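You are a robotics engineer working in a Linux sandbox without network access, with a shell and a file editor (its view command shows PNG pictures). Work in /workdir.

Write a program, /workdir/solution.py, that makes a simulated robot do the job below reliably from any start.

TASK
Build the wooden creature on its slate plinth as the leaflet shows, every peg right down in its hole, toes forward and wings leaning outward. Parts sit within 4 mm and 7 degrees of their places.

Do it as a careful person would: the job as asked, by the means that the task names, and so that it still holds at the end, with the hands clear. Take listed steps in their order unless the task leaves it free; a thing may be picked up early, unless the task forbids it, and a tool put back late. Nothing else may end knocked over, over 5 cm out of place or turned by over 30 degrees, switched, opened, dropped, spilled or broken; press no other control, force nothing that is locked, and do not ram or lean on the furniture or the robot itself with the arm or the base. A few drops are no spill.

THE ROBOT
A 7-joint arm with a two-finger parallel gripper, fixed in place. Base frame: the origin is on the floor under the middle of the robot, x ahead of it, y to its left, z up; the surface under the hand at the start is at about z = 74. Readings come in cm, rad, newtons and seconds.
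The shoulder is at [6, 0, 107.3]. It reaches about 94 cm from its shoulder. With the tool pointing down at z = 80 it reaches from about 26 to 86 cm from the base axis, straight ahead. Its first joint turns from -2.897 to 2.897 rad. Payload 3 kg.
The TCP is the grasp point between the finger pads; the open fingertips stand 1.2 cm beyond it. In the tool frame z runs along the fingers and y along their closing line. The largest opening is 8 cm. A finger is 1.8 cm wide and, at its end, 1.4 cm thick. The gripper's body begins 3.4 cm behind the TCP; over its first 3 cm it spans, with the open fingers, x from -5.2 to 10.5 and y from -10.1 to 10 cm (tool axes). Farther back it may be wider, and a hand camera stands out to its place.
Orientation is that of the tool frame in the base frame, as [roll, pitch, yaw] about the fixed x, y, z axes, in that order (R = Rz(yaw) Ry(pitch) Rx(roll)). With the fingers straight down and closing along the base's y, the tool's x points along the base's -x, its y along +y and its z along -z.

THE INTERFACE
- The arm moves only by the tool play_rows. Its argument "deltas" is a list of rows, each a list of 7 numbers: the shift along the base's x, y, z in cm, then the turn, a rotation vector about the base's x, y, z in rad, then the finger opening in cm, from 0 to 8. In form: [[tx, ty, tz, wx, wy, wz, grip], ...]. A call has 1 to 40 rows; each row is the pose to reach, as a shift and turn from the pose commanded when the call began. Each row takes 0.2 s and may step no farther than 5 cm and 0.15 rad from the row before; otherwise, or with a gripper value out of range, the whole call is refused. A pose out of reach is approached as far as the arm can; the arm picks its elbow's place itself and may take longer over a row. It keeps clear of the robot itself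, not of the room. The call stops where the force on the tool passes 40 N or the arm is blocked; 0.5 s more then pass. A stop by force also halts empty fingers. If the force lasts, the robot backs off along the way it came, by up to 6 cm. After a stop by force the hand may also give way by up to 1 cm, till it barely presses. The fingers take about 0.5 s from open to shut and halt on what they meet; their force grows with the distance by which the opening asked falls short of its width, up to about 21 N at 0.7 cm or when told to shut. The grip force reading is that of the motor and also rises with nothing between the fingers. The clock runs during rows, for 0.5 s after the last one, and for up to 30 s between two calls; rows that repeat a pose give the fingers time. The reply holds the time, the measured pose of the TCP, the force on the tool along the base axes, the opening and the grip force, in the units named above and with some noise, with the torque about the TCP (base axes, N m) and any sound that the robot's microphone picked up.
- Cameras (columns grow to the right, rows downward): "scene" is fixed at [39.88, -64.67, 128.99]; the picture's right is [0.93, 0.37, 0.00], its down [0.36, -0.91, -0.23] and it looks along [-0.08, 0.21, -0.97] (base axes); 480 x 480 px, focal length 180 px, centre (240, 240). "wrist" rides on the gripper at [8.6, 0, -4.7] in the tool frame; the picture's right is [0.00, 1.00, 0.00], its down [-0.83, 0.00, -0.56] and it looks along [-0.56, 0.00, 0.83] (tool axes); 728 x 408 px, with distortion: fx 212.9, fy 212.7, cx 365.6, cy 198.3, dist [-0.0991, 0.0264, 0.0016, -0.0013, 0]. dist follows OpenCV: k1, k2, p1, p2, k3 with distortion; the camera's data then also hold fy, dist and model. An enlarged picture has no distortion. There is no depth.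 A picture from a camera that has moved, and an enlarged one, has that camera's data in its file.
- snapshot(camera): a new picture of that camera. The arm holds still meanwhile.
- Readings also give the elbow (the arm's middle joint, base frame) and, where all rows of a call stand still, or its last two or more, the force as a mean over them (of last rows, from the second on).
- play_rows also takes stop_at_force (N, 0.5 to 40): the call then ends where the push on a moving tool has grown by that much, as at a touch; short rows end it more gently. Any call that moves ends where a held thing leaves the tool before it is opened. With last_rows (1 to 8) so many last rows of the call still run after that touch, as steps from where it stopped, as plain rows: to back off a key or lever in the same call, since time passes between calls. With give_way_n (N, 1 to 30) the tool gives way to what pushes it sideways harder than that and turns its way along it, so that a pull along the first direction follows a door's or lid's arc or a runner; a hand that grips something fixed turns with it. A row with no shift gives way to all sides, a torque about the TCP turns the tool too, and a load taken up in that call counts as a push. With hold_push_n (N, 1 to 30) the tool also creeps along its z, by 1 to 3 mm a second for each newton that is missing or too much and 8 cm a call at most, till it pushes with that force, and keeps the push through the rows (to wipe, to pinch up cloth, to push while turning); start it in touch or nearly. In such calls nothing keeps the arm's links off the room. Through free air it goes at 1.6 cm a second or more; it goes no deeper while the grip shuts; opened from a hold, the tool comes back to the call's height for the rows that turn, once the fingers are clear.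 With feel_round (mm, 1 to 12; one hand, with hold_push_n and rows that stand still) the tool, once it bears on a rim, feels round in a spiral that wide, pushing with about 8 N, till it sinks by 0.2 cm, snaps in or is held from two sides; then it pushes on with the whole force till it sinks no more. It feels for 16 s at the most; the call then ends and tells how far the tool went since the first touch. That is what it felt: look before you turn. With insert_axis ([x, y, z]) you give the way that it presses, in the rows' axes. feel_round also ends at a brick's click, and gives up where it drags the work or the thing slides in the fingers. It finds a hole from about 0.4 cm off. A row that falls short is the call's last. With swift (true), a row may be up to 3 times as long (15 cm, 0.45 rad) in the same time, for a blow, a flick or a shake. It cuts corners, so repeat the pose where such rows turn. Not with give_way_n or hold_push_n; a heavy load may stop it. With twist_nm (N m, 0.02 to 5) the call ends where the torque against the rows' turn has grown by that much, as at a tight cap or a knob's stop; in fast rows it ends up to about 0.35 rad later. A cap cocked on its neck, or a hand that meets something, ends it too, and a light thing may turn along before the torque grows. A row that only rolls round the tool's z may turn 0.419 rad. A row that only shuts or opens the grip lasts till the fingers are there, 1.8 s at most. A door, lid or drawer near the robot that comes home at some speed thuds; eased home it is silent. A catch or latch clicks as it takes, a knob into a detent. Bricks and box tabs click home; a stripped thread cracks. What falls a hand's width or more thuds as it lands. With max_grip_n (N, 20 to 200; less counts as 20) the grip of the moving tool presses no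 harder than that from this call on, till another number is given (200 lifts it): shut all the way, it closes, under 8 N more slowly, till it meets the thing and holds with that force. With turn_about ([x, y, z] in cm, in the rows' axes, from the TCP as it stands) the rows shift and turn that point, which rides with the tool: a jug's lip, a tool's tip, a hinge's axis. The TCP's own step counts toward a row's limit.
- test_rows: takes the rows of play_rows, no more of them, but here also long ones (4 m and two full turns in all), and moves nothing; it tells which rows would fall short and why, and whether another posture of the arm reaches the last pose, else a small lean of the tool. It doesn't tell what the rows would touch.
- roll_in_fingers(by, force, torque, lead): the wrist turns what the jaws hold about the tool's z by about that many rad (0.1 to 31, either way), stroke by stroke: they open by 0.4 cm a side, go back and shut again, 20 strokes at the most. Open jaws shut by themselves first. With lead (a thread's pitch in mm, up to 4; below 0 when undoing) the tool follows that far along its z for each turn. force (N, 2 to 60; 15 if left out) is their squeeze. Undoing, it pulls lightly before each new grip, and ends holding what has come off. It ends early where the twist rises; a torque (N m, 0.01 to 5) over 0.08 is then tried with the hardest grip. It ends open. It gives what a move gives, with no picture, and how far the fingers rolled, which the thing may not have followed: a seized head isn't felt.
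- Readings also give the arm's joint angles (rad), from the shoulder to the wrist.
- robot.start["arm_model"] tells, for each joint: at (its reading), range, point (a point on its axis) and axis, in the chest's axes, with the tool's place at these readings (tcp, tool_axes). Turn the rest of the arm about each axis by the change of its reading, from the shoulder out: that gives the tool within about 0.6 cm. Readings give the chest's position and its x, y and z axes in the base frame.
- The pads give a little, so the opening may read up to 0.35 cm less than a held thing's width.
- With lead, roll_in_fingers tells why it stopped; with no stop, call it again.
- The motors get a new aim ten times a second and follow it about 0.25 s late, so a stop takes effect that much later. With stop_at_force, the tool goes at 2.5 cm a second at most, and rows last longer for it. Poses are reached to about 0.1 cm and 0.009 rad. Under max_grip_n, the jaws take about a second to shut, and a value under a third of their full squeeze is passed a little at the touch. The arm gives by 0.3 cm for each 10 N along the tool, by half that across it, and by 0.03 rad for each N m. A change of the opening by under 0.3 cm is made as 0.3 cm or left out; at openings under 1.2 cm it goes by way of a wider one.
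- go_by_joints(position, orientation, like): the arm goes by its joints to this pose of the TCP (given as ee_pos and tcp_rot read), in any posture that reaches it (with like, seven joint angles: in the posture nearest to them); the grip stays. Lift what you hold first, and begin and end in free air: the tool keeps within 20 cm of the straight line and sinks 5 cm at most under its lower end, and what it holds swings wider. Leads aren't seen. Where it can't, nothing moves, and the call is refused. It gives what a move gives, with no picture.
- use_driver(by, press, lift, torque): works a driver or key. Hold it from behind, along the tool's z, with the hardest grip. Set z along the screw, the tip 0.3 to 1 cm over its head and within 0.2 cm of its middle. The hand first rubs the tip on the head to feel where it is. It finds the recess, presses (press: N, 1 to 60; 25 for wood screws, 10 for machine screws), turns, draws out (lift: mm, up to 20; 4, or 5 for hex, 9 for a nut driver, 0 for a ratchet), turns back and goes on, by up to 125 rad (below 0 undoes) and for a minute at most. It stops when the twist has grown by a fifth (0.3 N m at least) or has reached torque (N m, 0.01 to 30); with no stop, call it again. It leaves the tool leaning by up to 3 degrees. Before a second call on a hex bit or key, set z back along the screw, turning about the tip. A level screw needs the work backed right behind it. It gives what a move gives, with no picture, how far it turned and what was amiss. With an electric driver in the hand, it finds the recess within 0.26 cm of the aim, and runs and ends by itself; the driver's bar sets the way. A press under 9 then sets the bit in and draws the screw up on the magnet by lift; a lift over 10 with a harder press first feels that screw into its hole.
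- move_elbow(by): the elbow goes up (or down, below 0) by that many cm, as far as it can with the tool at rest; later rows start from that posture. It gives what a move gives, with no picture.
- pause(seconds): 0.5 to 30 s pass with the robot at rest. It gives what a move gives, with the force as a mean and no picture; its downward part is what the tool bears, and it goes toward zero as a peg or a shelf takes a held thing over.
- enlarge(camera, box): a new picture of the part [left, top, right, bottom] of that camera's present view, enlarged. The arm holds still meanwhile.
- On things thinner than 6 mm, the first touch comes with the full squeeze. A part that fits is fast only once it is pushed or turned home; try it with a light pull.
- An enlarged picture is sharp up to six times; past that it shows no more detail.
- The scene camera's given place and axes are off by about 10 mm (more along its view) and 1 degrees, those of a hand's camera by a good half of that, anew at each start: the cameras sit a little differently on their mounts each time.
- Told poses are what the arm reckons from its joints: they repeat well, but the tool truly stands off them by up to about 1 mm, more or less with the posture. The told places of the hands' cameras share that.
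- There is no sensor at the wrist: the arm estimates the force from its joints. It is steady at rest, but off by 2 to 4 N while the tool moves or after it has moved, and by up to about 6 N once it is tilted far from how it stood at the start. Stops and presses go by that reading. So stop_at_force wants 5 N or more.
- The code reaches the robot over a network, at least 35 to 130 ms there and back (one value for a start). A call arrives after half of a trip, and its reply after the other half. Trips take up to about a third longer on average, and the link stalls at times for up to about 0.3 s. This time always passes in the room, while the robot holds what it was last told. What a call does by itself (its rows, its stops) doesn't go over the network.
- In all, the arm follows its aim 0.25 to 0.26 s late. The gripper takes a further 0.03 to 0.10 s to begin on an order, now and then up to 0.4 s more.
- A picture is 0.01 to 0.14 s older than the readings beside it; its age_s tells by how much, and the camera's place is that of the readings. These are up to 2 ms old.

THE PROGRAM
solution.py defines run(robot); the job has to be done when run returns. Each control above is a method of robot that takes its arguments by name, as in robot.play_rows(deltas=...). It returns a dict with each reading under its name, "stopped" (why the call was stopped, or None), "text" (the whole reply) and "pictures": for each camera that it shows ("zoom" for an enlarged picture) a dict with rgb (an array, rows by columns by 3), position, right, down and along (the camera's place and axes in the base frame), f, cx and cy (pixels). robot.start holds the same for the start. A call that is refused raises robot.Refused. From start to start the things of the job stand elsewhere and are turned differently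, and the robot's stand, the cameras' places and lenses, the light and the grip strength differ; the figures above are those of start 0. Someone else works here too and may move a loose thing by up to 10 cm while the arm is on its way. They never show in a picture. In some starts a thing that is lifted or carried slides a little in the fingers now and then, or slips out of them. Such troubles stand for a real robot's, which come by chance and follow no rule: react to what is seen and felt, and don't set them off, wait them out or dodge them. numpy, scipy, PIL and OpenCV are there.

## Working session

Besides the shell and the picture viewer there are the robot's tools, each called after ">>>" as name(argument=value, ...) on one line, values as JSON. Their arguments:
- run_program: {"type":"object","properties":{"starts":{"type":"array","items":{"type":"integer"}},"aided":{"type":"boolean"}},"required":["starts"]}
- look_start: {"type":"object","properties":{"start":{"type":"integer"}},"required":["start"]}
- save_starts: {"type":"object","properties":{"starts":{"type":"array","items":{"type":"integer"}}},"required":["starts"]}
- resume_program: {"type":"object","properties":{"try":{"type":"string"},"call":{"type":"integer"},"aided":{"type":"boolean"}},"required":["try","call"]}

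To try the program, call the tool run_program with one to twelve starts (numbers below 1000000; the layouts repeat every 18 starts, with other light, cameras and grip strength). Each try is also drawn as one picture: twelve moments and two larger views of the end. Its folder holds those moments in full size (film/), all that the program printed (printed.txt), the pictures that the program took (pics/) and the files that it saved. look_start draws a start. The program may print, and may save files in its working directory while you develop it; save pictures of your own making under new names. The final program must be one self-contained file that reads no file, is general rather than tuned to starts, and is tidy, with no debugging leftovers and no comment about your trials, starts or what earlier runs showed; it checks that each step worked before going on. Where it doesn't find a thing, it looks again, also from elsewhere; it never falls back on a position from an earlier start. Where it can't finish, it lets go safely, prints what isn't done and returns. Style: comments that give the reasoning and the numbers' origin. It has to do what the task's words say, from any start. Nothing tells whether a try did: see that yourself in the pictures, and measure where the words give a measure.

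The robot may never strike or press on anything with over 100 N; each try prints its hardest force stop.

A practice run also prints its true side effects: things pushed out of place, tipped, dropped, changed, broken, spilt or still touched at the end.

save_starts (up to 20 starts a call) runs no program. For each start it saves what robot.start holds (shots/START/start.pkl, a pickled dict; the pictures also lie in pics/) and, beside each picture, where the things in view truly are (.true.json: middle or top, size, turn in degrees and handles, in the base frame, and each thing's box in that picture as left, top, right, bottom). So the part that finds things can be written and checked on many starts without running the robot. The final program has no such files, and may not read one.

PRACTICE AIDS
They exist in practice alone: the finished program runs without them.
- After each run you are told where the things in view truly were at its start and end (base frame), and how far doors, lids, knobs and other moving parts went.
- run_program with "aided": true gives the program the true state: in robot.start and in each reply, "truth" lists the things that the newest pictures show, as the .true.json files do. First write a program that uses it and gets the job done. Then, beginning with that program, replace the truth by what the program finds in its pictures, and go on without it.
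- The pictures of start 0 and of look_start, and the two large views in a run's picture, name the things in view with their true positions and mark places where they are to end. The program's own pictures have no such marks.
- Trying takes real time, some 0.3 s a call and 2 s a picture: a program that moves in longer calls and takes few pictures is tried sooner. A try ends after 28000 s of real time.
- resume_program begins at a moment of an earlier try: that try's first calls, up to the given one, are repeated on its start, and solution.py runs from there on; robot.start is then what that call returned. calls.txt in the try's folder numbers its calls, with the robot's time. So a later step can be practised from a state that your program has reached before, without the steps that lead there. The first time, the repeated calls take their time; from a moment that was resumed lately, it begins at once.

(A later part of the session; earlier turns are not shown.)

View /workdir/dev/scene0.png

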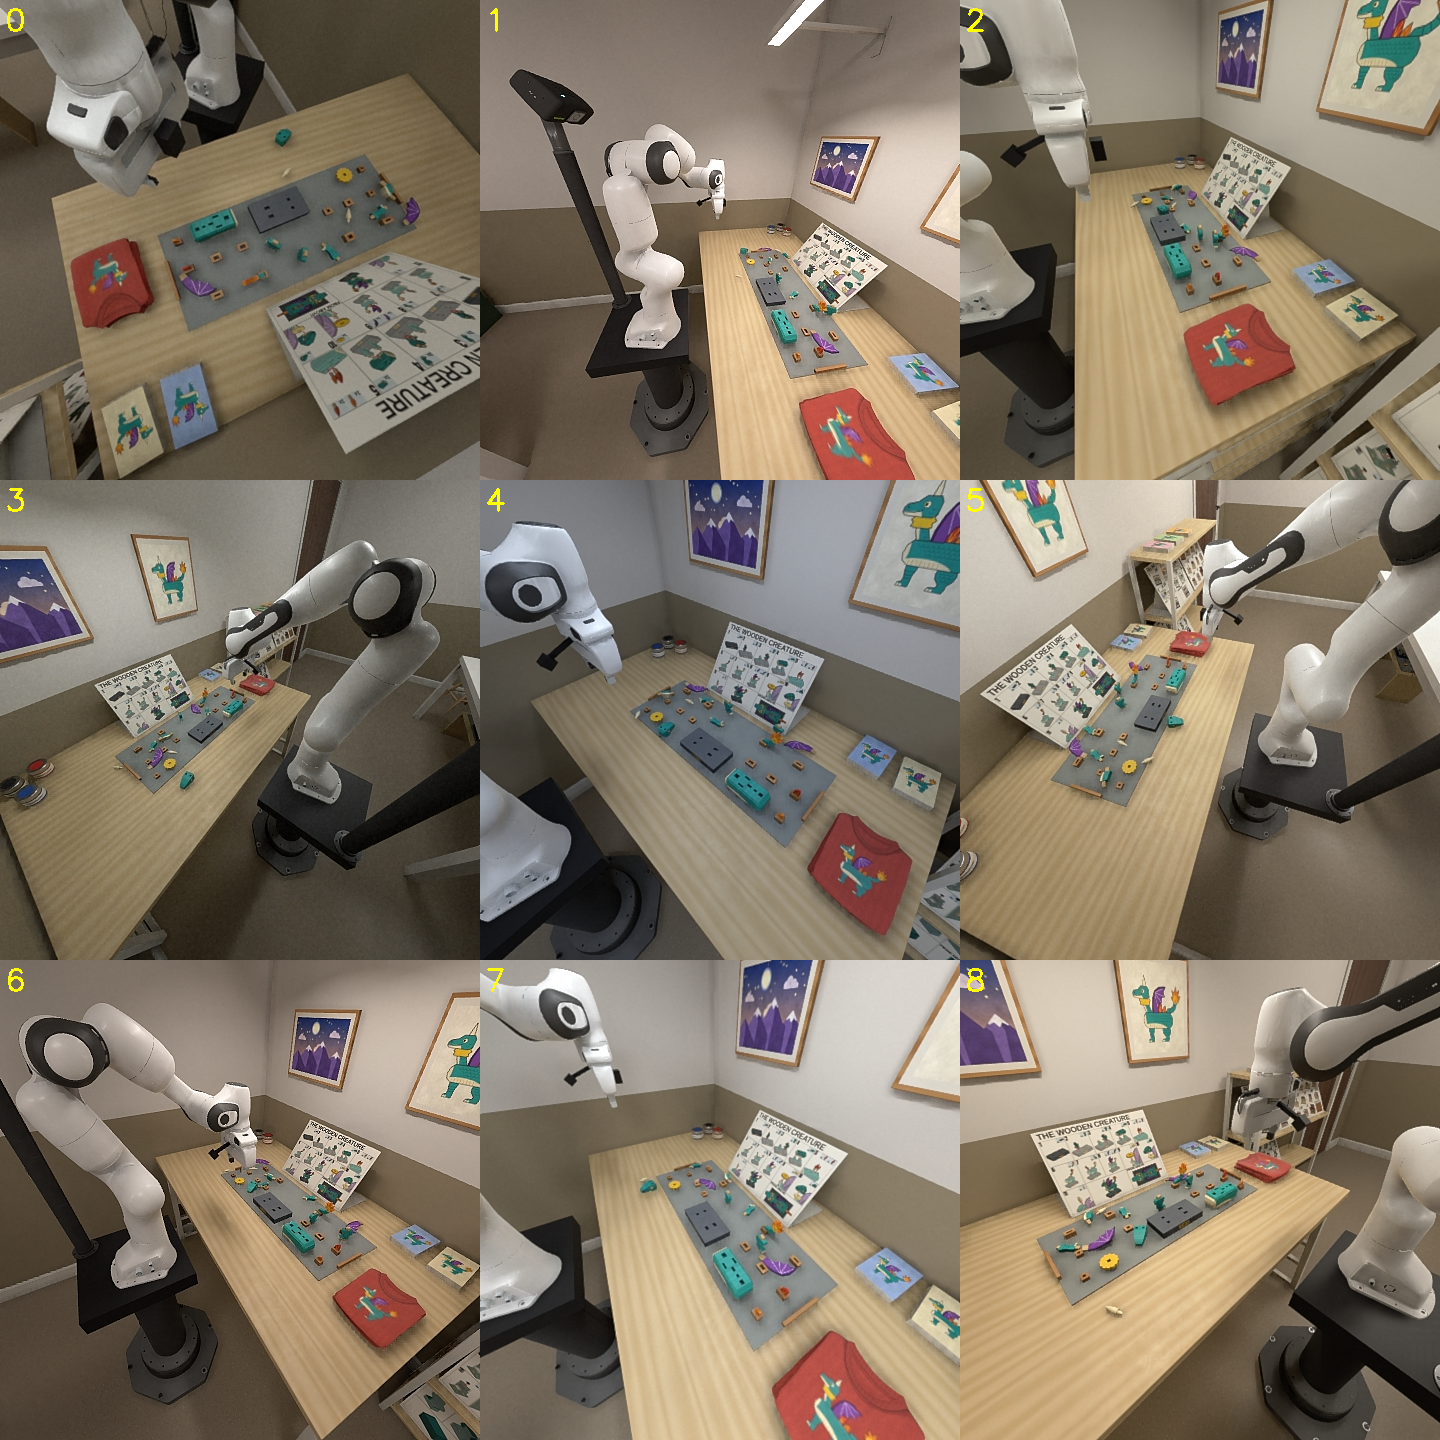

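View /workdir/dev/wrist0.png

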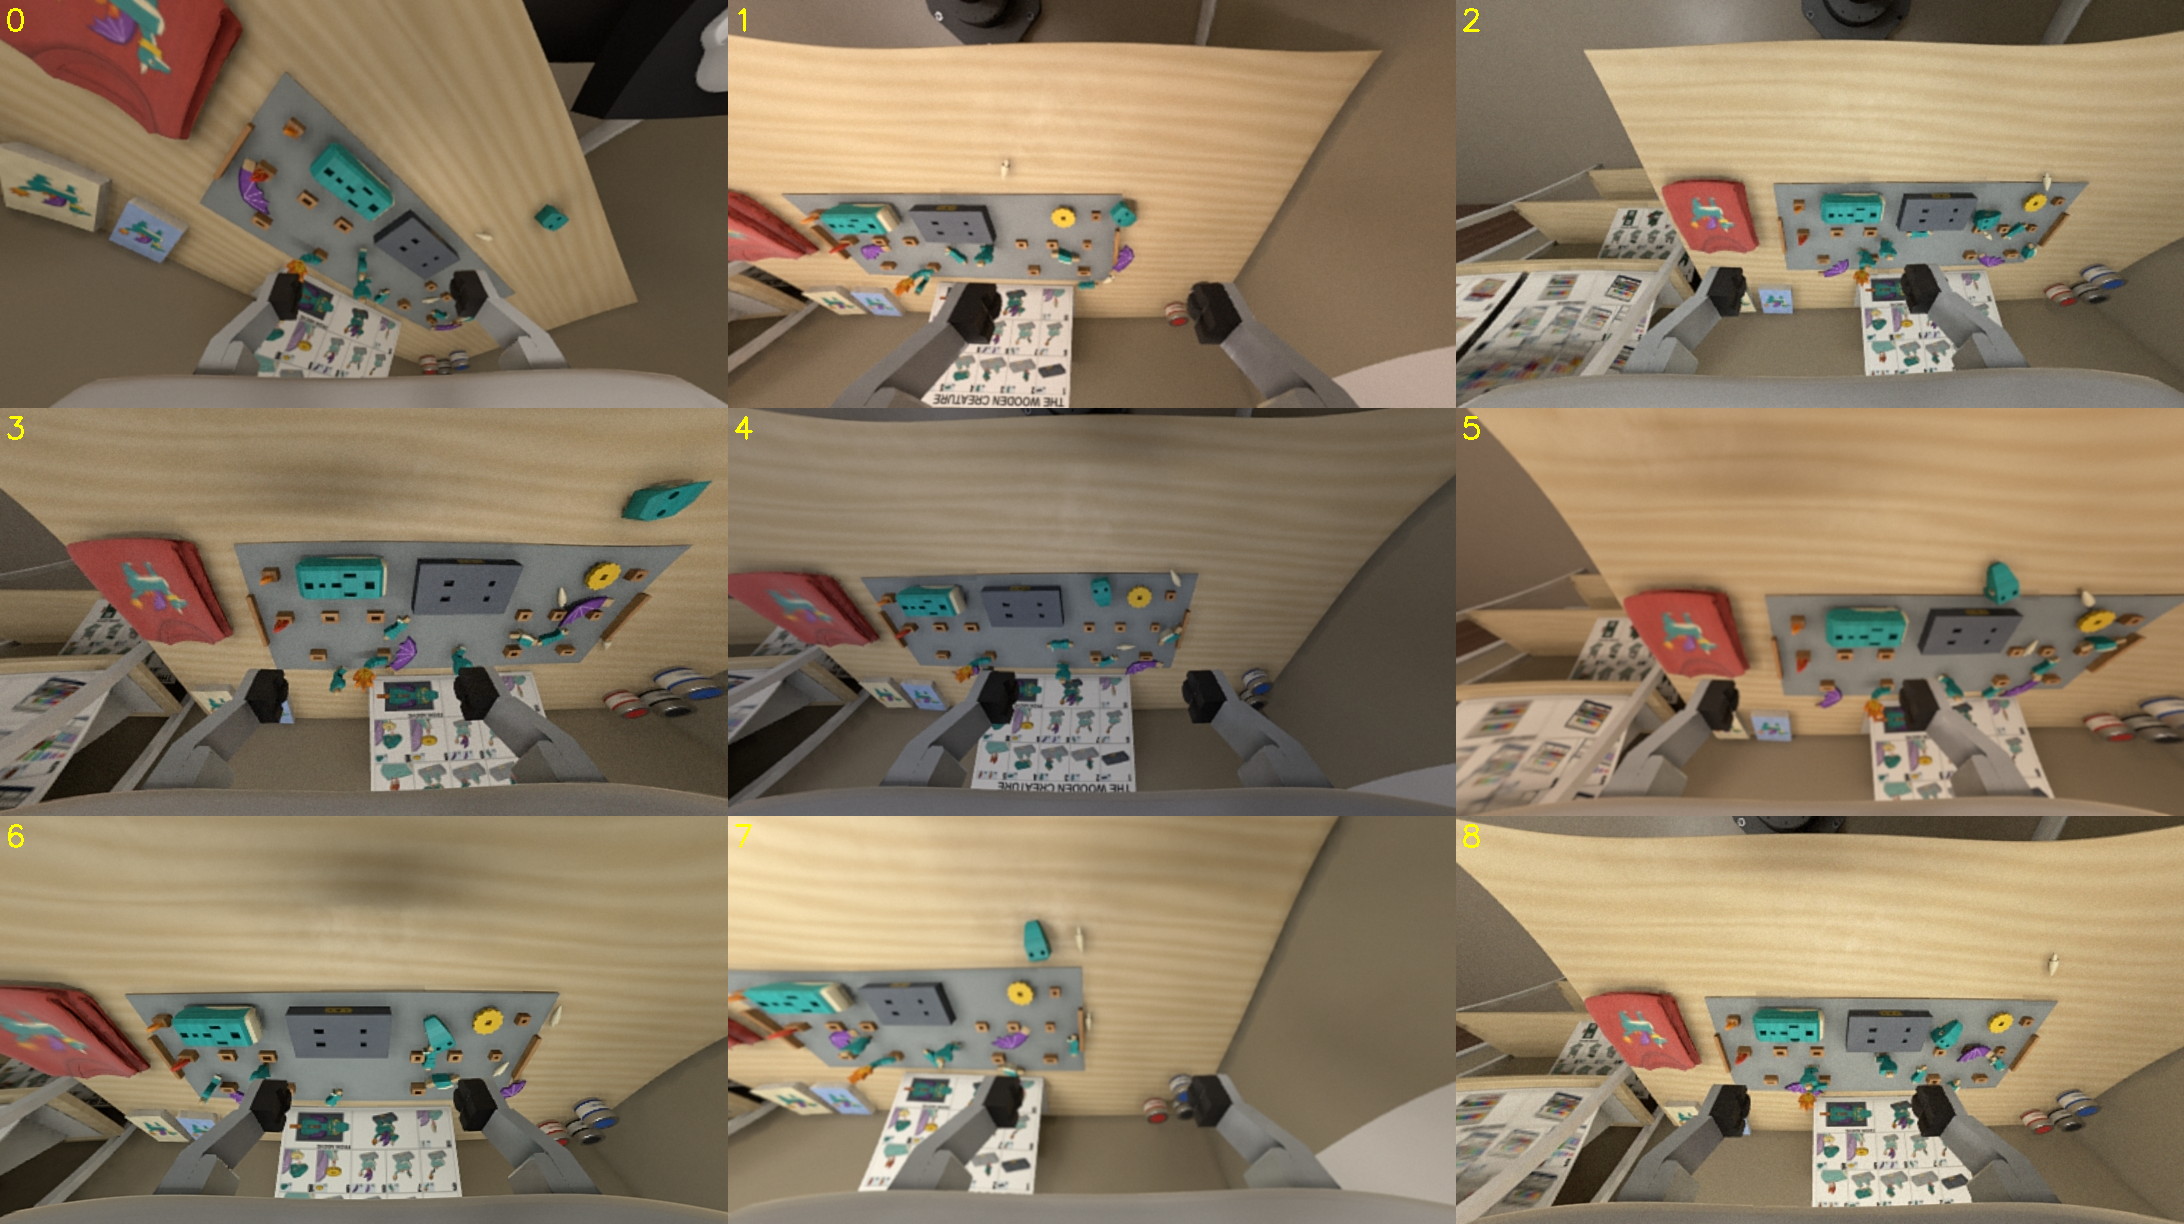

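```bash
cd /workdir; cat > dev/truths.py <<'E'
import json, numpy as np, pickle
for i in range(18):
    T={}
    for c in ('scene','wrist'):
        for t in json.load(open(f'shots/{i}/pics/000_{c}.true.json'))['things']:
            T[(t['name'],tuple(t['centre']))]=t
    pl=[t for t in T.values() if t['name']=='slate plinth']
    print('=====',i, len(T), pl[0]['centre'] if pl else None, pl[0]['yaw'] if pl else None)
    for t in sorted(T.values(),key=lambda t:t['name']):
        s=''
        if pl:
            a=np.radians(pl[0]['yaw']); d=np.array(t['centre'])-pl[0]['centre']
            s=f"rel {d[0]*np.cos(a)+d[1]*np.sin(a):6.1f} {-d[0]*np.sin(a)+d[1]*np.cos(a):6.1f} yaw {(t['yaw']-pl[0]['yaw']+180)%360-180:5.0f}"
        ex={k:v for k,v in t.items() if k not in('name','centre','size','yaw','tilt','foot_top_z','box')}
        print(f"{t['name']:16s}",t['centre'],t['size'],t['yaw'],t['tilt'],t['foot_top_z'],s,ex or '')
E
python3 dev/truths.py > dev/truths.txt; head -120 dev/truths.txt; grep ===== dev/truths.txt
```

```text
===== 0 16 [42.8, -40.0, 75.9] -135.0
big hind leg     [44.8, -51.7, 78.0] [4.5, 1.4, 6.9] -11.0 0 [74.6, 81.5] rel    6.9    9.7 yaw   124 
big hind leg     [53.5, -51.5, 78.0] [4.5, 1.4, 6.9] -81.0 0 [74.6, 81.5] rel    0.6   15.7 yaw    54 
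cream horn       [41.0, -25.5, 74.7] [1.4, 1.4, 4.9] -20.0 90 [73.7, 75.7] rel   -9.0  -11.5 yaw   115 
cream horn       [64.1, -33.2, 75.3] [1.4, 1.4, 4.9] -168.0 90 [74.6, 76.0] rel  -19.9   10.3 yaw   -33 
creature body    [26.5, -52.7, 77.1] [14.1, 5.6, 5.0] -135.0 0 [74.6, 79.6] rel   20.5   -2.5 yaw     0 
creature head    [35.6, -12.4, 75.7] [6.8, 3.8, 3.4] -110.0 0 [74.0, 77.4] rel  -14.4  -24.6 yaw    25 
creature neck    [73.5, -20.5, 75.8] [4.0, 2.5, 7.0] 63.0 90 [74.6, 77.1] rel  -35.5    7.9 yaw  -162 
left wing        [28.5, -69.9, 74.9] [6.8, 2.8, 9.7] 63.0 77 [72.4, 77.3] rel   31.3   11.0 yaw  -162 
orange crest     [18.0, -61.2, 76.6] [1.6, 0.7, 4.0] -135.0 0 [74.6, 78.6] rel   32.5   -2.5 yaw     0 
plumed tail      [43.2, -62.8, 79.7] [7.4, 1.2, 10.1] -135.0 1 [74.6, 84.8] rel   15.8   16.4 yaw     0 
red crest        [24.7, -67.2, 77.1] [2.2, 0.7, 5.0] -135.0 0 [74.6, 79.6] rel   32.0    6.4 yaw     0 
right wing       [82.0, -24.4, 75.1] [6.8, 2.8, 9.7] 143.0 112 [71.9, 78.2] rel  -38.7   16.7 yaw   -82 
slate plinth     [42.8, -40.0, 75.9] [17.0, 9.6, 2.6] -135.0 0 [74.6, 77.2] rel   -0.0    0.0 yaw     0 
slim front leg   [61.7, -46.9, 75.3] [3.0, 1.4, 6.9] 62.0 90 [74.6, 76.0] rel   -8.5   18.2 yaw  -163 
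slim front leg   [72.5, -28.6, 75.3] [3.0, 1.4, 6.9] -36.0 90 [74.6, 76.0] rel  -29.1   12.9 yaw    99 
yellow ruff      [59.0, -20.2, 75.9] [4.9, 4.9, 0.8] -135.0 0 [75.5, 76.3] rel  -25.5   -2.5 yaw     0 
===== 1 14 None None
big hind leg     [65.8, 18.2, 78.0] [4.5, 1.4, 6.9] 94.0 0 [74.6, 81.5]  
big hind leg     [79.8, -5.1, 78.0] [4.5, 1.4, 6.9] -34.0 0 [74.6, 81.5]  
cream horn       [45.2, 26.7, 74.7] [1.4, 1.4, 4.9] 67.0 90 [74.0, 75.4]  
creature body    [56.0, -8.6, 77.1] [14.1, 5.6, 5.0] -90.0 0 [74.6, 79.6]  
creature head    [55.5, 50.8, 76.1] [6.8, 3.8, 3.4] -138.0 14 [73.6, 78.7]  
creature neck    [68.6, 37.1, 75.8] [4.0, 2.5, 7.0] 179.0 90 [74.6, 77.1]  
left wing        [70.1, -16.0, 74.9] [6.8, 2.8, 9.7] 0.0 77 [72.4, 77.3]  
orange crest     [56.0, -20.6, 76.6] [1.6, 0.7, 4.0] -90.0 0 [74.6, 78.6]  
plumed tail      [75.0, -3.8, 79.7] [7.4, 1.2, 10.1] -90.0 1 [74.6, 84.8]  
red crest        [65.0, -20.1, 77.1] [2.2, 0.7, 5.0] -90.0 0 [74.6, 79.6]  
right wing       [71.7, 50.9, 75.0] [6.8, 2.8, 9.7] -135.0 111 [71.7, 78.2]  
slim front leg   [70.0, 7.7, 75.3] [3.0, 1.4, 6.9] 116.0 90 [74.6, 76.0]  
slim front leg   [82.7, 42.1, 75.0] [3.0, 1.4, 6.9] -170.0 88 [74.0, 76.1]  
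yellow ruff      [56.0, 37.5, 75.9] [4.9, 4.9, 0.8] -90.0 0 [75.5, 76.3]  
===== 2 13 None None
big hind leg     [68.2, 1.3, 78.0] [4.5, 1.4, 6.9] -100.0 0 [74.6, 81.5]  
big hind leg     [71.9, -3.9, 78.0] [4.5, 1.4, 6.9] 75.0 0 [74.6, 81.5]  
cream horn       [50.4, 38.2, 75.1] [1.4, 1.4, 4.9] 103.0 73 [73.5, 76.6]  
creature body    [56.0, -8.5, 77.1] [14.1, 5.6, 5.0] -90.0 0 [74.6, 79.6]  
creature head    [60.5, 26.8, 76.3] [6.8, 3.8, 3.4] -78.0 0 [74.6, 78.0]  
creature neck    [73.8, 46.4, 75.8] [4.0, 2.5, 7.0] -49.0 90 [74.6, 77.1]  
left wing        [79.9, -12.1, 74.6] [6.8, 2.8, 9.7] -168.0 74 [72.0, 77.3]  
plumed tail      [75.0, -3.8, 79.7] [7.4, 1.2, 10.1] -90.0 1 [74.6, 84.8]  
red crest        [65.0, -20.1, 77.1] [2.2, 0.7, 5.0] -90.0 0 [74.6, 79.6]  
right wing       [77.7, 36.7, 75.1] [6.8, 2.8, 9.7] 130.0 106 [72.5, 77.8]  
slim front leg   [65.4, 10.1, 75.3] [3.0, 1.4, 6.9] 0.0 90 [74.6, 76.0]  
slim front leg   [66.0, 37.8, 75.3] [3.0, 1.4, 6.9] -135.0 90 [74.6, 76.0]  
yellow ruff      [56.0, 37.5, 75.9] [4.9, 4.9, 0.8] -90.0 0 [75.5, 76.3]  
===== 3 16 [58.5, 7.0, 75.9] -90.0
big hind leg     [74.8, 9.9, 78.0] [4.5, 1.4, 6.9] -25.0 0 [74.6, 81.5] rel   -2.9   16.3 yaw    65 
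big hind leg     [80.1, -15.8, 78.0] [4.5, 1.4, 6.9] -43.0 0 [74.6, 81.5] rel   22.8   21.6 yaw    47 
cream horn       [60.8, 27.7, 75.3] [1.4, 1.4, 4.9] -61.0 90 [74.6, 76.0] rel  -20.7    2.3 yaw    29 
cream horn       [74.0, 47.3, 74.7] [1.4, 1.4, 4.9] -58.0 90 [73.7, 75.7] rel  -40.3   15.5 yaw    32 
creature body    [56.0, -13.6, 77.1] [14.1, 5.6, 5.0] -90.0 0 [74.6, 79.6] rel   20.6   -2.5 yaw     0 
creature head    [44.1, 33.5, 75.7] [6.8, 3.8, 3.4] -77.0 0 [74.0, 77.4] rel  -26.5  -14.4 yaw    13 
creature neck    [70.7, 23.5, 75.8] [4.0, 2.5, 7.0] -2.0 90 [74.6, 77.1] rel  -16.5   12.2 yaw    88 
left wing        [76.0, -2.6, 74.9] [6.8, 2.8, 9.7] -138.0 77 [72.4, 77.3] rel    9.6   17.5 yaw   -48 
orange crest     [56.0, -25.6, 76.6] [1.6, 0.7, 4.0] -90.0 0 [74.6, 78.6] rel   32.6   -2.5 yaw     0 
plumed tail      [75.0, -8.8, 79.7] [7.4, 1.2, 10.1] -90.0 1 [74.6, 84.8] rel   15.8   16.5 yaw     0 
red crest        [65.0, -25.1, 77.1] [2.2, 0.7, 5.0] -90.0 0 [74.6, 79.6] rel   32.1    6.5 yaw     0 
right wing       [64.1, 34.8, 75.7] [6.8, 2.8, 9.7] 0.0 96 [73.7, 77.6] rel  -27.8    5.6 yaw    90 
slate plinth     [58.5, 7.0, 75.9] [17.0, 9.6, 2.6] -90.0 0 [74.6, 77.2] rel    0.0    0.0 yaw     0 
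slim front leg   [67.7, -4.1, 75.3] [3.0, 1.4, 6.9] 49.0 90 [74.6, 76.0] rel   11.1    9.2 yaw   139 
slim front leg   [70.9, 30.9, 75.3] [3.0, 1.4, 6.9] 29.0 90 [74.6, 76.0] rel  -23.9   12.4 yaw   119 
yellow ruff      [56.0, 32.5, 75.9] [4.9, 4.9, 0.8] -90.0 0 [75.5, 76.3] rel  -25.5   -2.5 yaw     0 
===== 4 16 [58.5, -8.0, 75.9] -90.0
big hind leg     [80.7, -22.6, 78.0] [4.5, 1.4, 6.9] 83.0 0 [74.6, 81.5] rel   14.6   22.2 yaw   173 
big hind leg     [78.1, -0.8, 78.0] [4.5, 1.4, 6.9] 79.0 0 [74.6, 81.5] rel   -7.2   19.6 yaw   169 
cream horn       [51.7, 24.8, 75.3] [1.4, 1.4, 4.9] -55.0 90 [74.6, 76.0] rel  -32.8   -6.8 yaw    35 
cream horn       [71.6, 15.9, 75.3] [1.4, 1.4, 4.9] -176.0 90 [74.6, 76.0] rel  -23.9   13.1 yaw   -86 
creature body    [56.0, -28.5, 77.1] [14.1, 5.6, 5.0] -90.0 0 [74.6, 79.6] rel   20.5   -2.5 yaw     0 
creature head    [55.0, 9.5, 76.3] [6.8, 3.8, 3.4] -169.0 0 [74.6, 78.0] rel  -17.5   -3.5 yaw   -79 
creature neck    [67.4, 26.4, 75.8] [4.0, 2.5, 7.0] 68.0 90 [74.6, 77.1] rel  -34.4    8.9 yaw   158 
left wing        [82.4, -31.6, 74.7] [6.8, 2.8, 9.7] 179.0 79 [71.7, 77.7] rel   23.6   23.9 yaw   -91 
orange crest     [56.0, -40.6, 76.6] [1.6, 0.7, 4.0] -90.0 0 [74.6, 78.6] rel   32.6   -2.5 yaw     0 
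plumed tail      [75.0, -23.8, 79.7] [7.4, 1.2, 10.1] -90.0 1 [74.6, 84.8] rel   15.8   16.5 yaw     0 
red crest        [65.0, -40.1, 77.1] [2.2, 0.7, 5.0] -90.0 0 [74.6, 79.6] rel   32.1    6.5 yaw     0 
right wing       [80.6, 21.9, 75.1] [6.8, 2.8, 9.7] -4.0 106 [72.5, 77.8] rel  -29.9   22.1 yaw    86 
slate plinth     [58.5, -8.0, 75.9] [17.0, 9.6, 2.6] -90.0 0 [74.6, 77.2] rel    0.0    0.0 yaw     0 
slim front leg   [70.9, -1.2, 75.3] [3.0, 1.4, 6.9] -178.0 90 [74.6, 76.0] rel   -6.8   12.4 yaw   -88 
slim front leg   [76.7, 10.9, 75.3] [3.0, 1.4, 6.9] 24.0 90 [74.6, 76.0] rel  -18.9   18.2 yaw   114 
yellow ruff      [56.0, 17.5, 75.9] [4.9, 4.9, 0.8] -90.0 0 [75.5, 76.3] rel  -25.5   -2.5 yaw     0 
===== 5 16 None None
big hind leg     [79.1, -4.7, 78.0] [4.5, 1.4, 6.9] 104.0 0 [74.6, 81.5]  
big hind leg     [73.1, 3.0, 78.0] [4.5, 1.4, 6.9] 67.0 0 [74.6, 81.5]  
cream horn       [51.1, 22.9, 75.3] [1.4, 1.4, 4.9] -43.0 90 [74.6, 76.0]  
cream horn       [63.9, 19.4, 75.3] [1.4, 1.4, 4.9] -99.0 90 [74.6, 76.0]  
creature body    [56.0, -18.5, 77.1] [14.1, 5.6, 5.0] -90.0 0 [74.6, 79.6]  
creature head    [47.6, 3.7, 75.9] [6.8, 3.8, 3.4] 27.0 8 [73.7, 78.1]  
creature neck    [61.9, 33.4, 75.8] [4.0, 2.5, 7.0] -143.0 90 [74.6, 77.1]  
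folded red t-shirt [60.0, -51.4, 77.1] [18.9, 22.9, 2.1] -89.0 0 [76.1, 78.2]  
left wing        [81.7, -25.0, 74.6] [6.8, 2.8, 9.7] -142.0 73 [71.8, 77.4]  
orange crest     [56.0, -30.5, 76.6] [1.6, 0.7, 4.0] -90.0 0 [74.6, 78.6]  
plumed tail      [75.0, -13.8, 79.7] [7.4, 1.2, 10.1] -90.0 1 [74.6, 84.8]  
red crest        [65.0, -30.1, 77.1] [2.2, 0.7, 5.0] -90.0 0 [74.6, 79.6]  
right wing       [78.9, 26.1, 74.8] [6.8, 2.8, 9.7] -94.0 78 [72.4, 77.2]  
slim front leg   [79.6, 17.9, 75.3] [3.0, 1.4, 6.9] 69.0 90 [74.6, 76.0]  
slim front leg   [70.2, 26.8, 75.3] [3.0, 1.4, 6.9] 64.0 90 [74.6, 76.0]  
yellow ruff      [56.0, 27.5, 75.9] [4.9, 4.9, 0.8] -90.0 0 [75.5, 76.3]  
===== 6 16 [58.5, 2.0, 75.9] -90.0
big hind leg     [67.9, -14.2, 78.0] [4.5, 1.4, 6.9] -177.0 0 [74.6, 81.5] rel   16.2    9.4 yaw   -87 
big hind leg     [72.4, -27.0, 78.0] [4.5, 1.4, 6.9] -39.0 0 [74.6, 81.5] rel   29.0   13.9 yaw    51 
cream horn       [55.8, 41.5, 74.7] [1.4, 1.4, 4.9] -176.0 90 [74.0, 75.4] rel  -39.5   -2.7 yaw   -86 
cream horn       [69.1, 35.3, 75.3] [1.4, 1.4, 4.9] -114.0 90 [74.6, 76.0] rel  -33.3   10.6 yaw   -24 
creature body    [56.0, -18.5, 77.1] [14.1, 5.6, 5.0] -90.0 0 [74.6, 79.6] rel   20.5   -2.5 yaw     0 
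creature head    [58.2, 18.9, 76.3] [6.8, 3.8, 3.4] 34.0 0 [74.6, 78.0] rel  -16.9   -0.3 yaw   124 
creature neck    [71.7, 22.9, 75.8] [4.0, 2.5, 7.0] -146.0 90 [74.6, 77.1] rel  -20.9   13.2 yaw   -56 
left wing        [82.1, -24.9, 74.6] [6.8, 2.8, 9.7] -103.0 73 [71.8, 77.4] rel   26.9   23.6 yaw   -13 
orange crest     [56.0, -30.6, 76.6] [1.6, 0.7, 4.0] -90.0 0 [74.6, 78.6] rel   32.6   -2.5 yaw     0 
plumed tail      [75.0, -13.8, 79.7] [7.4, 1.2, 10.1] -90.0 1 [74.6, 84.8] rel   15.8   16.5 yaw     0 
red crest        [65.0, -30.1, 77.1] [2.2, 0.7, 5.0] -90.0 0 [74.6, 79.6] rel   32.1    6.5 yaw     0 
right wing       [77.8, 39.3, 75.1] [6.8, 2.8, 9.7] -172.0 106 [72.5, 77.8] rel  -37.3   19.3 yaw   -82 
slate plinth     [58.5, 2.0, 75.9] [17.0, 9.6, 2.6] -90.0 0 [74.6, 77.2] rel    0.0    0.0 yaw     0 
slim front leg   [78.4, -1.2, 75.3] [3.0, 1.4, 6.9] 56.0 90 [74.6, 76.0] rel    3.2   19.9 yaw   146 
slim front leg   [65.3, 18.7, 75.3] [3.0, 1.4, 6.9] 91.0 90 [74.6, 76.0] rel  -16.7    6.8 yaw  -179 
yellow ruff      [56.0, 27.5, 75.9] [4.9, 4.9, 0.8] -90.0 0 [75.5, 76.3] rel  -25.5   -2.5 yaw     0 
===== 7 15 None None
big hind leg     [68.8, -25.7, 78.0] [4.5, 1.4, 6.9] 88.0 0 [74.6, 81.5]  
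big hind leg     [70.7, -2.7, 78.0] [4.5, 1.4, 6.9] -100.0 0 [74.6, 81.5]  
cream horn       [45.7, 29.9, 74.7] [1.4, 1.4, 4.9] 96.0 90 [74.0, 75.4]  
cream horn       [64.0, 31.3, 74.7] [1.4, 1.4, 4.9] 89.0 90 [74.0, 75.4]  
creature body    [56.0, -28.5, 77.1] [14.1, 5.6, 5.0] -90.0 0 [74.6, 79.6]  
===== 0 16 [42.8, -40.0, 75.9] -135.0
===== 1 14 None None
===== 2 13 None None
===== 3 16 [58.5, 7.0, 75.9] -90.0
===== 4 16 [58.5, -8.0, 75.9] -90.0
===== 5 16 None None
===== 6 16 [58.5, 2.0, 75.9] -90.0
===== 7 15 None None
===== 8 16 [58.5, 27.0, 75.9] -90.0
===== 9 16 None None
===== 10 16 [58.5, -8.0, 75.9] -90.0
===== 11 16 [58.5, -3.0, 75.9] -90.0
===== 12 16 [58.5, -3.0, 75.9] -90.0
===== 13 14 [58.5, 2.0, 75.9] -90.0
===== 14 16 [58.5, 7.0, 75.9] -90.0
===== 15 16 [58.5, -3.0, 75.9] -90.0
===== 16 16 [39.2, -43.5, 75.9] -135.0
===== 17 16 [58.5, 7.0, 75.9] -90.0
```

```bash
cd /workdir; cat > solution.py <<'E'
import numpy as np
def run(robot):
    r=robot.enlarge(camera='scene',box=[270,240,480,460])
    print(r['text']); print({k:v for k,v in r['pictures']['zoom'].items() if k!='rgb'}, r['pictures']['zoom']['rgb'].shape)
    r=robot.enlarge(camera='scene',box=[160,130,430,330])
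    print(r['text']); print({k:v for k,v in r['pictures']['zoom'].items() if k!='rgb'}, r['pictures']['zoom']['rgb'].shape)
    r=robot.enlarge(camera='wrist',box=[200,70,520,340])
    print(r['text']); print({k:v for k,v in r['pictures']['zoom'].items() if k!='rgb'}, r['pictures']['zoom']['rgb'].shape)
    print(robot.start.get('truth'))
    print([a for a in dir(robot)])
    r=robot.play_rows(deltas=[[0,0,1,0,0,0,8]])
    print({k:v for k,v in r.items() if k!='pictures'}, list(r['pictures']))
E
```

```text
(no output)
```

>>> run_program(starts=[0], aided=true)

```text
start 0: the program ran to its end; ended at 1 s after 4 calls; force stops 0; side effects: none; picture: runs/003_start0/film.png
truly, at the start (base frame, cm): slim front leg middle [61.7, -46.9, 75.3], turned 62.0 degrees; slim front leg middle [72.5, -28.6, 75.3], turned -36.0 degrees; big hind leg middle [44.8, -51.7, 78.0], turned -11.0 degrees; big hind leg middle [53.5, -51.5, 78.0], turned -81.0 degrees; creature body middle [26.5, -52.7, 77.1], turned -135.0 degrees; creature neck middle [73.5, -20.5, 75.8], turned 63.0 degrees; plumed tail middle [43.2, -62.8, 79.7], turned -135.0 degrees; red crest middle [24.7, -67.2, 77.1], turned -135.0 degrees; orange crest middle [18.0, -61.2, 76.6], turned -135.0 degrees; left wing middle [28.5, -69.9, 74.9], turned 63.0 degrees; right wing middle [82.0, -24.4, 75.1], turned 143.0 degrees; yellow ruff middle [59.0, -20.2, 75.9], turned -135.0 degrees; creature head middle [35.6, -12.4, 75.7], turned -110.0 degrees; cream horn middle [41.0, -25.5, 74.7], turned -20.0 degrees; cream horn middle [64.1, -33.2, 75.3], turned -168.0 degrees; slate plinth middle [42.8, -40.0, 75.9], turned -135.0 degrees
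truly, at the end (base frame, cm): slim front leg middle [61.7, -46.9, 75.3], turned 62.0 degrees; slim front leg middle [72.5, -28.6, 75.3], turned -36.0 degrees; big hind leg middle [44.8, -51.7, 78.0], turned -11.0 degrees; big hind leg middle [53.5, -51.5, 78.0], turned -81.0 degrees; creature body middle [26.5, -52.7, 77.1], turned -135.0 degrees; creature neck middle [73.5, -20.5, 75.8], turned 63.0 degrees; plumed tail middle [43.2, -62.8, 79.7], turned -135.0 degrees; red crest middle [24.7, -67.2, 77.1], turned -135.0 degrees; orange crest middle [18.0, -61.2, 76.6], turned -135.0 degrees; left wing middle [28.5, -69.9, 74.9], turned 63.0 degrees; right wing middle [82.0, -24.4, 75.1], turned 143.0 degrees; yellow ruff middle [59.0, -20.2, 75.9], turned -135.0 degrees; creature head middle [35.6, -12.4, 75.7], turned -110.0 degrees; cream horn middle [41.0, -25.5, 74.7], turned -20.0 degrees; cream horn middle [64.1, -33.2, 75.3], turned -168.0 degrees; slate plinth middle [42.8, -40.0, 75.9], turned -135.0 degrees
18, -0.13], 'opening': 8.0, 'gripper_force': 0.2, 'joint angles': [-1.311, -0.014, -0.005, 2.231, 0.0, 0.923, -1.318], 'elbow': [8.0, -7.6, 138.97], "joints allow a turn about the tool's z of": [3.316, -2.269], 'chest position': [0.01, 0.0, 107.31], 'chest axes': [[1.0, 0.0, 0.0], [0.0, 1.0, 0.0], [0.0, 0.0, 1.0]], 'truth': [{'name': 'slim front leg', 'centre': [61.7, -46.9, 75.3], 'size': [3.0, 1.4, 6.9], 'yaw': 62.0, 'tilt': 90, 'foot_top_z': [74.6, 76.0]}, {'name': 'slim front leg', 'centre': [72.5, -28.6, 75.3], 'size': [3.0, 1.4, 6.9], 'yaw': -36.0, 'tilt': 90, 'foot_top_z': [74.6, 76.0]}, {'name': 'big hind leg', 'centre': [44.8, -51.7, 78.0], 'size': [4.5, 1.4, 6.9], 'yaw': -11.0, 'tilt': 0, 'foot_top_z': [74.6, 81.5]}, {'name': 'big hind leg',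 'centre': [53.5, -51.5, 78.0], 'size': [4.5, 1.4, 6.9], 'yaw': -81.0, 'tilt': 0, 'foot_top_z': [74.6, 81.5]}, {'name': 'creature body', 'centre': [26.5, -52.7, 77.1], 'size': [14.1, 5.6, 5.0], 'yaw': -135.0, 'tilt': 0, 'foot_top_z': [74.6, 79.6]}, {'name': 'creature neck', 'centre': [73.5, -20.5, 75.8], 'size': [4.0, 2.5, 7.0], 'yaw': 63.0, 'tilt': 90, 'foot_top_z': [74.6, 77.1]}, {'name': 'plumed tail', 'centre': [43.2, -62.8, 79.7], 'size': [7.4, 1.2, 10.1], 'yaw': -135.0, 'tilt': 1, 'foot_top_z': [74.6, 84.8]}, {'name': 'red crest', 'centre': [24.7, -67.2, 77.1], 'size': [2.2, 0.7, 5.0], 'yaw': -135.0, 'tilt': 0, 'foot_top_z': [74.6, 79.6]}, {'name': 'orange crest', 'centre': [18.0, -61.2, 76.6], 'size': [1.6, 0.7, 4.0], 'yaw': -135.0, 'tilt': 0, 'foot_top_z': [74.6, 78.6]}, {'name': 'left wing', 'centre': [28.5, -69.9, 74.9], 'size': [6.8, 2.8, 9.7], 'yaw': 63.0, 'tilt': 77, 'foot_top_z': [72.4, 77.3]}, {'name': 'right wing', 'centre': [82.0, -24.4, 75.1], 'size': [6.8, 2.8, 9.7], 'yaw': 143.0, 'tilt': 112, 'foot_top_z': [71.9, 78.2]}, {'name': 'yellow ruff', 'centre': [59.0, -20.2, 75.9], 'size': [4.9, 4.9, 0.8], 'yaw': -135.0, 'tilt': 0, 'foot_top_z': [75.5, 76.3]}, {'name': 'creature head', 'centre': [35.6, -12.4, 75.7], 'size': [6.8, 3.8, 3.4], 'yaw': -110.0, 'tilt': 0, 'foot_top_z': [74.0, 77.4]}, {'name': 'cream horn', 'centre': [41.0, -25.5, 74.7], 'size': [1.4, 1.4, 4.9], 'yaw': -20.0, 'tilt': 90, 'foot_top_z': [73.7, 75.7]}, {'name': 'cream horn', 'centre': [64.1, -33.2, 75.3], 'size': [1.4, 1.4, 4.9], 'yaw': -168.0, 'tilt': 90, 'foot_top_z': [74.6, 76.0]}, {'name': 'slate plinth', 'centre': [42.8, -40.0, 75.9], 'size': [17.0, 9.6, 2.6], 'yaw': -135.0, 'tilt': 0, 'foot_top_z': [74.6, 77.2]}]} []
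```

```bash
cd /workdir; ls -R runs/003_start0; cut -c1-900 runs/003_start0/printed.txt; cat runs/003_start0/calls.txt
```

```text
runs/003_start0:
calls.txt
film
film.png
pics
printed.txt
solution.py

runs/003_start0/film:
00_0s.png
01_0s.png
02_0s.png
03_0s.png
04_0s.png
05_0s.png
06_1s.png
07_1s.png
08_1s.png
09_1s.png
10_1s.png
11_1s.png

runs/003_start0/pics:
000_scene.json
000_scene.png
000_wrist.json
000_wrist.png
001_zoom.json
001_zoom.png
002_zoom.json
002_zoom.png
003_zoom.json
003_zoom.png
2.18 times; it has an f, cx and cy of its own
{'position': array([ 39.88, -64.67, 128.99]), 'right': array([0.9307, 0.3658, 0.    ]), 'down': array([ 0.356 , -0.9056, -0.2304]), 'along': array([-0.0843,  0.2145, -0.9731]), 'f': 393.0, 'cx': -43.6, 'cy': 0.0, 'age_s': 0.044} (480, 480, 3)
1.78 times; it has an f, cx and cy of its own
{'position': array([ 39.88, -64.67, 128.99]), 'right': array([0.9307, 0.3658, 0.    ]), 'down': array([ 0.356 , -0.9056, -0.2304]), 'along': array([-0.0843,  0.2145, -0.9731]), 'f': 320.2, 'cx': 142.2, 'cy': 257.8, 'age_s': 0.06} (480, 480, 3)
1.39 times; it has an f, cx and cy of its own
{'position': array([ 10.43, -50.53, 105.36]), 'right': array([-1.5e-03,  1.0e+00,  6.0e-04]), 'down': array([0.8279, 0.0009, 0.5609]), 'along': array([ 0.5609,  0.0014, -0.8279]), 'f': 296.7, 'cx': 371.9, 'cy': 194.7, 'age_s': 0.03} (409, 728, 3)
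[{'name': 'slim front leg', 'centre': [61.7, -46.9, 75.3], 'size': [3.0, 1.4, 6.9], 'yaw': 62.0, 'tilt': 90, 'foot_top_z': [74.6, 76.0]}, {'name': 'slim front leg', 'centre': [72.5, -28.6, 75.3], 'size': [3.0, 1.4, 6.9], 'yaw': -36.0, 'tilt': 90, 'foot_top_z': [74.6, 76.0]}, {'name': 'big hind leg', 'centre': [44.8, -51.7, 78.0], 'size': [4.5, 1.4, 6.9], 'yaw': -11.0, 'tilt': 0, 'foot_top_z': [74.6, 81.5]}, {'name': 'big hind leg', 'centre': [53.5, -51.5, 78.0], 'size': [4.5, 1.4, 6.9], 'yaw': -81.0, 'tilt': 0, 'foot_top_z': [74.6, 81.5]}, {'name': 'creature body', 'centre': [26.5, -52.7, 77.1], 'size': [14.1, 5.6, 5.0], 'yaw': -135.0, 'tilt': 0, 'foot_top_z': [74.6, 79.6]}, {'name': 'creature neck', 'centre': [73.5, -20.5, 75.8], 'size': [4.0, 2.5, 7.0], 'yaw': 63.0, 'tilt': 90, 'foot_top_z': [74.6, 77.1]}, {'name': 'plumed tail', 'centre': [43.2, -62.8, 79.7], 'size': [7.4, 1.2, 10.1],
['Refused', '__class__', '__copy__', '__deepcopy__', '__delattr__', '__dict__', '__dir__', '__doc__', '__eq__', '__firstlineno__', '__format__', '__ge__', '__getattr__', '__getattribute__', '__getstate__', '__gt__', '__hash__', '__init__', '__init_subclass__', '__le__', '__lt__', '__module__', '__ne__', '__new__', '__reduce__', '__reduce_ex__', '__repr__', '__setattr__', '__sizeof__', '__static_attributes__', '__str__', '__subclasshook__', '__weakref__', '_answer', '_n', 'start']
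{'stopped': None, 'text': "t: 1.2\nee_pos: [19.17, -50.56, 101.76]\ntcp_rot: [-3.141, 0.0, -3.14]\nwrist_force: [1.0, -0.1, -0.4]\nft_torque: [-0.06, 0.18, -0.13]\nopening: 8.0\ngripper_force: 0.2\njoint angles: [-1.311, -0.014, -0.005, 2.231, 0.0, 0.923, -1.318]\nelbow: [8.0, -7.6, 138.97]\njoints allow a turn about the tool's z of: [3.316, -2.269]\nchest position: [0.01, 0.0, 107.31]\nchest axes: [[1.0, 0.0, 0.0], [0.0, 1.0, 0.0], [0.0, 0.0, 1.0]]", 't': 1.2, 'ee_pos': [19.17, -50.56, 101.76], 'tcp_rot': [-3.141, 0.0, -3.14], 'wrist_force': [1.0, -0.1, -0.4], 'ft_torque': [-0.06, 0.18, -0.13], 'opening': 8.0, 'gripper_force': 0.2, 'joint angles': [-1.311, -0.014, -0.005, 2.231, 0.0, 0.923, -1.318], 'elbow': [8.0, -7.6, 138.97], "joints allow a turn about the tool's z of": [3.316, -2.269], 'chest position': [0.01, 0.0, 107.31], 'chest axes': [[1.0, 0.0, 0.0], [0.0, 1.0, 0.0], [0.0, 0.0,
1 0.1 s enlarge
2 0.2 s enlarge
3 0.4 s enlarge
4 1.2 s play_rows
```

View /workdir/runs/003_start0/film.png

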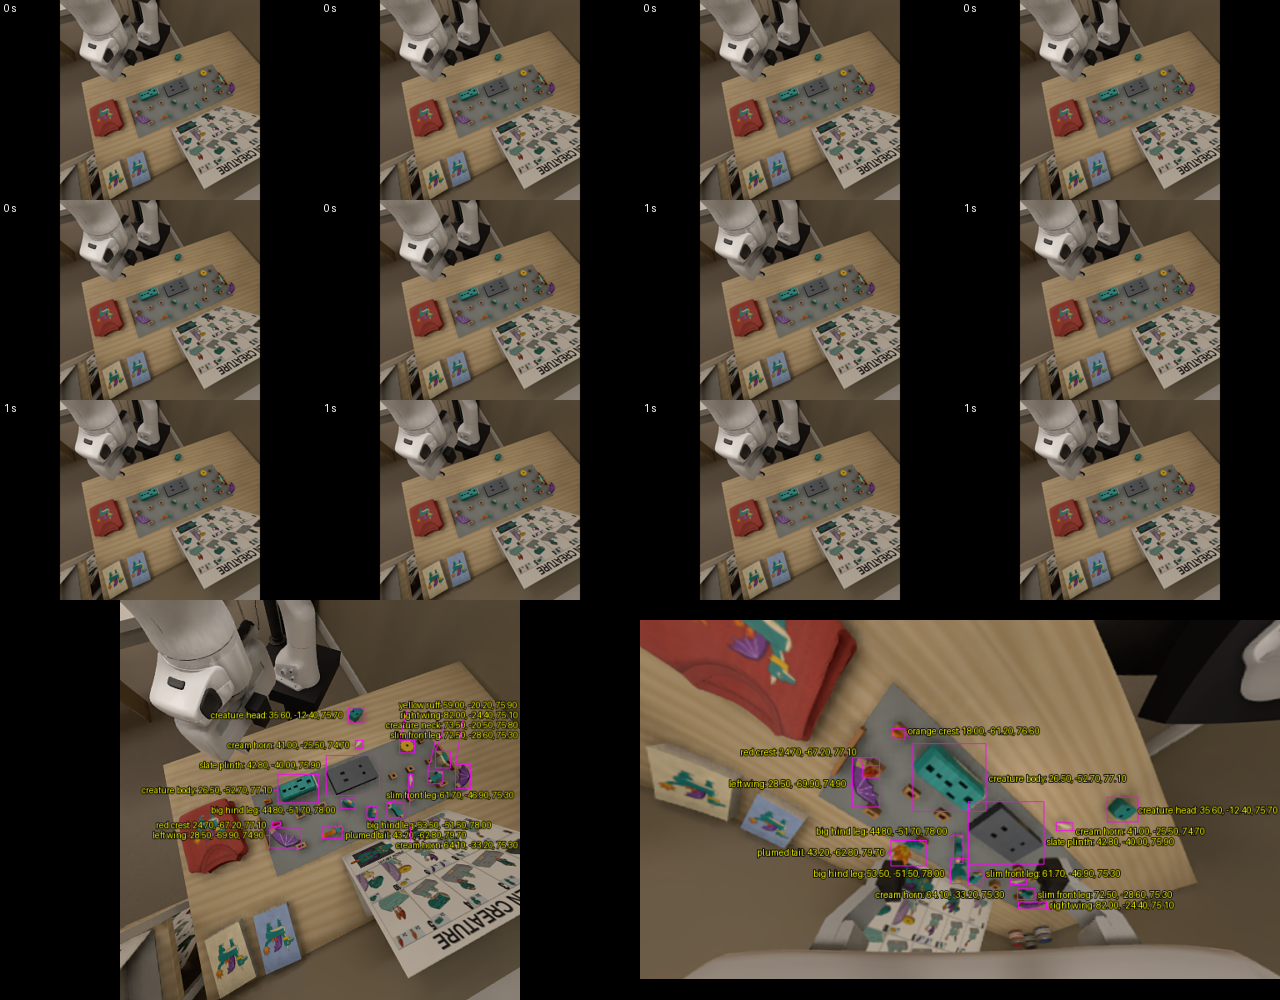

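```bash
cd /workdir; cat > dev/base.py <<'E'
import numpy as np, pickle
from scipy.spatial.transform import Rotation as Rot
def rpy(r): return Rot.from_euler('xyz',r).as_matrix()
def Rz(a): return Rot.from_rotvec([0,0,a]).as_matrix()
def Ry(a): return Rot.from_rotvec([0,a,0]).as_matrix()
def Rx(a): return Rot.from_rotvec([a,0,0]).as_matrix()
DOWN=np.diag([-1.,1,-1])
class Arm:
    def __init__(s,robot):
        s.r=robot; s.last=robot.start; s.p=np.array(s.last['ee_pos']); s.R=rpy(s.last['tcp_rot']); s.g=8.; s.log=[]
    def go(s,p=None,R=None,g=None,v=4.,w=0.13,hold=1,**kw):
        p=s.p if p is None else np.array(p,float); R=s.R if R is None else R; g=s.g if g is None else g
        d=p-s.p; rv=Rot.from_matrix(R@s.R.T).as_rotvec()
        n=max(1,int(np.ceil(max(np.linalg.norm(d)/v,np.linalg.norm(rv)/w))))
        if n+hold>40:
            s.go(s.p+d/2,Rot.from_rotvec(rv/2).as_matrix()@s.R,g,v,w,0,**kw); return s.go(p,R,g,v,w,hold,**kw)
        rows=[[*(d*k/n),*(rv*k/n),g] for k in range(1,n+1)]
        rows+= [rows[-1]]*hold
        r=s.r.play_rows(deltas=[[float(x) for x in row] for row in rows],**kw); s.last=r; s.g=g
        if r['stopped']:
            print('STOP',r['stopped']); s.p=np.array(r['ee_pos']); s.R=rpy(r['tcp_rot'])
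        else: s.p,s.R=p,R
        return r
    def snap(s,box=None,cam='wrist'):
        r=s.r.snapshot(camera=cam) if box is None else s.r.enlarge(camera=cam,box=box)
        s.log.append(r); return r
    def save(s): pickle.dump(s.log,open('log.pkl','wb'))
E
cat dev/base.py > solution.py; cat >> solution.py <<'E'
def run(robot):
    a=Arm(robot)
    r=a.go([72,7,100],Ry(-0.5)@DOWN); print(r['text'])
    a.snap()
    a.snap([240,100,490,240])
    r=a.go([72,7,104],Ry(-0.25)@DOWN); print(r['text'])
    a.snap()
    a.save()
E
```

```text
(no output)
```

>>> run_program(starts=[3])

```text
start 3: the program ran to its end; ended at 4 s after 5 calls; force stops 0; side effects: none; picture: runs/004_start3/film.png
truly, at the start (base frame, cm): slim front leg middle [67.7, -4.1, 75.3], turned 49.0 degrees; slim front leg middle [70.9, 30.9, 75.3], turned 29.0 degrees; big hind leg middle [74.8, 9.9, 78.0], turned -25.0 degrees; big hind leg middle [80.1, -15.8, 78.0], turned -43.0 degrees; creature body middle [56.0, -13.6, 77.1], turned -90.0 degrees; creature neck middle [70.7, 23.5, 75.8], turned -2.0 degrees; plumed tail middle [75.0, -8.8, 79.7], turned -90.0 degrees; red crest middle [65.0, -25.1, 77.1], turned -90.0 degrees; orange crest middle [56.0, -25.6, 76.6], turned -90.0 degrees; left wing middle [76.0, -2.6, 74.9], turned -138.0 degrees; right wing middle [64.1, 34.8, 75.7], turned 0.0 degrees; yellow ruff middle [56.0, 32.5, 75.9], turned -90.0 degrees; creature head middle [44.1, 33.5, 75.7], turned -77.0 degrees; cream horn middle [60.8, 27.7, 75.3], turned -61.0 degrees; cream horn middle [74.0, 47.3, 74.7], turned -58.0 degrees; slate plinth middle [58.5, 7.0, 75.9], turned -90.0 degrees
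truly, at the end (base frame, cm): slim front leg middle [67.7, -4.1, 75.3], turned 49.0 degrees; slim front leg middle [70.9, 30.9, 75.3], turned 29.0 degrees; big hind leg middle [74.8, 9.9, 78.0], turned -25.0 degrees; big hind leg middle [80.1, -15.8, 78.0], turned -43.0 degrees; creature body middle [56.0, -13.6, 77.1], turned -90.0 degrees; creature neck middle [70.7, 23.5, 75.8], turned -2.0 degrees; plumed tail middle [75.0, -8.8, 79.7], turned -90.0 degrees; red crest middle [65.0, -25.1, 77.1], turned -90.0 degrees; orange crest middle [56.0, -25.6, 76.6], turned -90.0 degrees; left wing middle [76.0, -2.6, 74.9], turned -138.0 degrees; right wing middle [64.1, 34.8, 75.7], turned 0.0 degrees; yellow ruff middle [56.0, 32.5, 75.9], turned -90.0 degrees; creature head middle [44.1, 33.5, 75.7], turned -77.0 degrees; cream horn middle [60.8, 27.7, 75.3], turned -61.0 degrees; cream horn middle [74.0, 47.3, 74.7], turned -58.0 degrees; model parts board middle [66.0, 7.0, 75.2], turned -90.0 degrees
t: 2.5
ee_pos: [72.0, 7.02, 100.01]
tcp_rot: [-3.14, 0.504, 3.141]
wrist_force: [-0.2, 0.7, -0.4]
ft_torque: [-0.22, -0.12, -0.25]
opening: 7.99
gripper_force: 0.1
joint angles: [0.223, 0.26, -0.122, 2.112, -0.091, 0.272, 0.195]
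elbow: [21.89, 2.61, 135.69]
joints allow a turn about the tool's z of: [2.618, -4.538]
chest position: [0.01, -0.01, 107.29]
chest axes: [[1.0, 0.0, 0.0], [0.0, 1.0, 0.0], [0.0, 0.0, 1.0]]
t: 3.8
ee_pos: [72.0, 7.01, 103.99]
tcp_rot: [-3.14, 0.255, -3.14]
wrist_force: [-0.5, -1.5, -1.4]
ft_torque: [0.04, 0.01, -0.14]
opening: 7.99
gripper_force: 0.1
joint angles: [0.188, 0.257, -0.084, 1.89, -0.012, 0.744, 0.117]
elbow: [21.79, 2.28, 135.82]
joints allow a turn about the tool's z of: [2.094, -3.84]
chest position: [0.01, -0.01, 107.29]
chest axes: [[1.0, 0.0, 0.0], [0.0, 1.0, 0.0], [0.0, 0.0, 1.0]]
```

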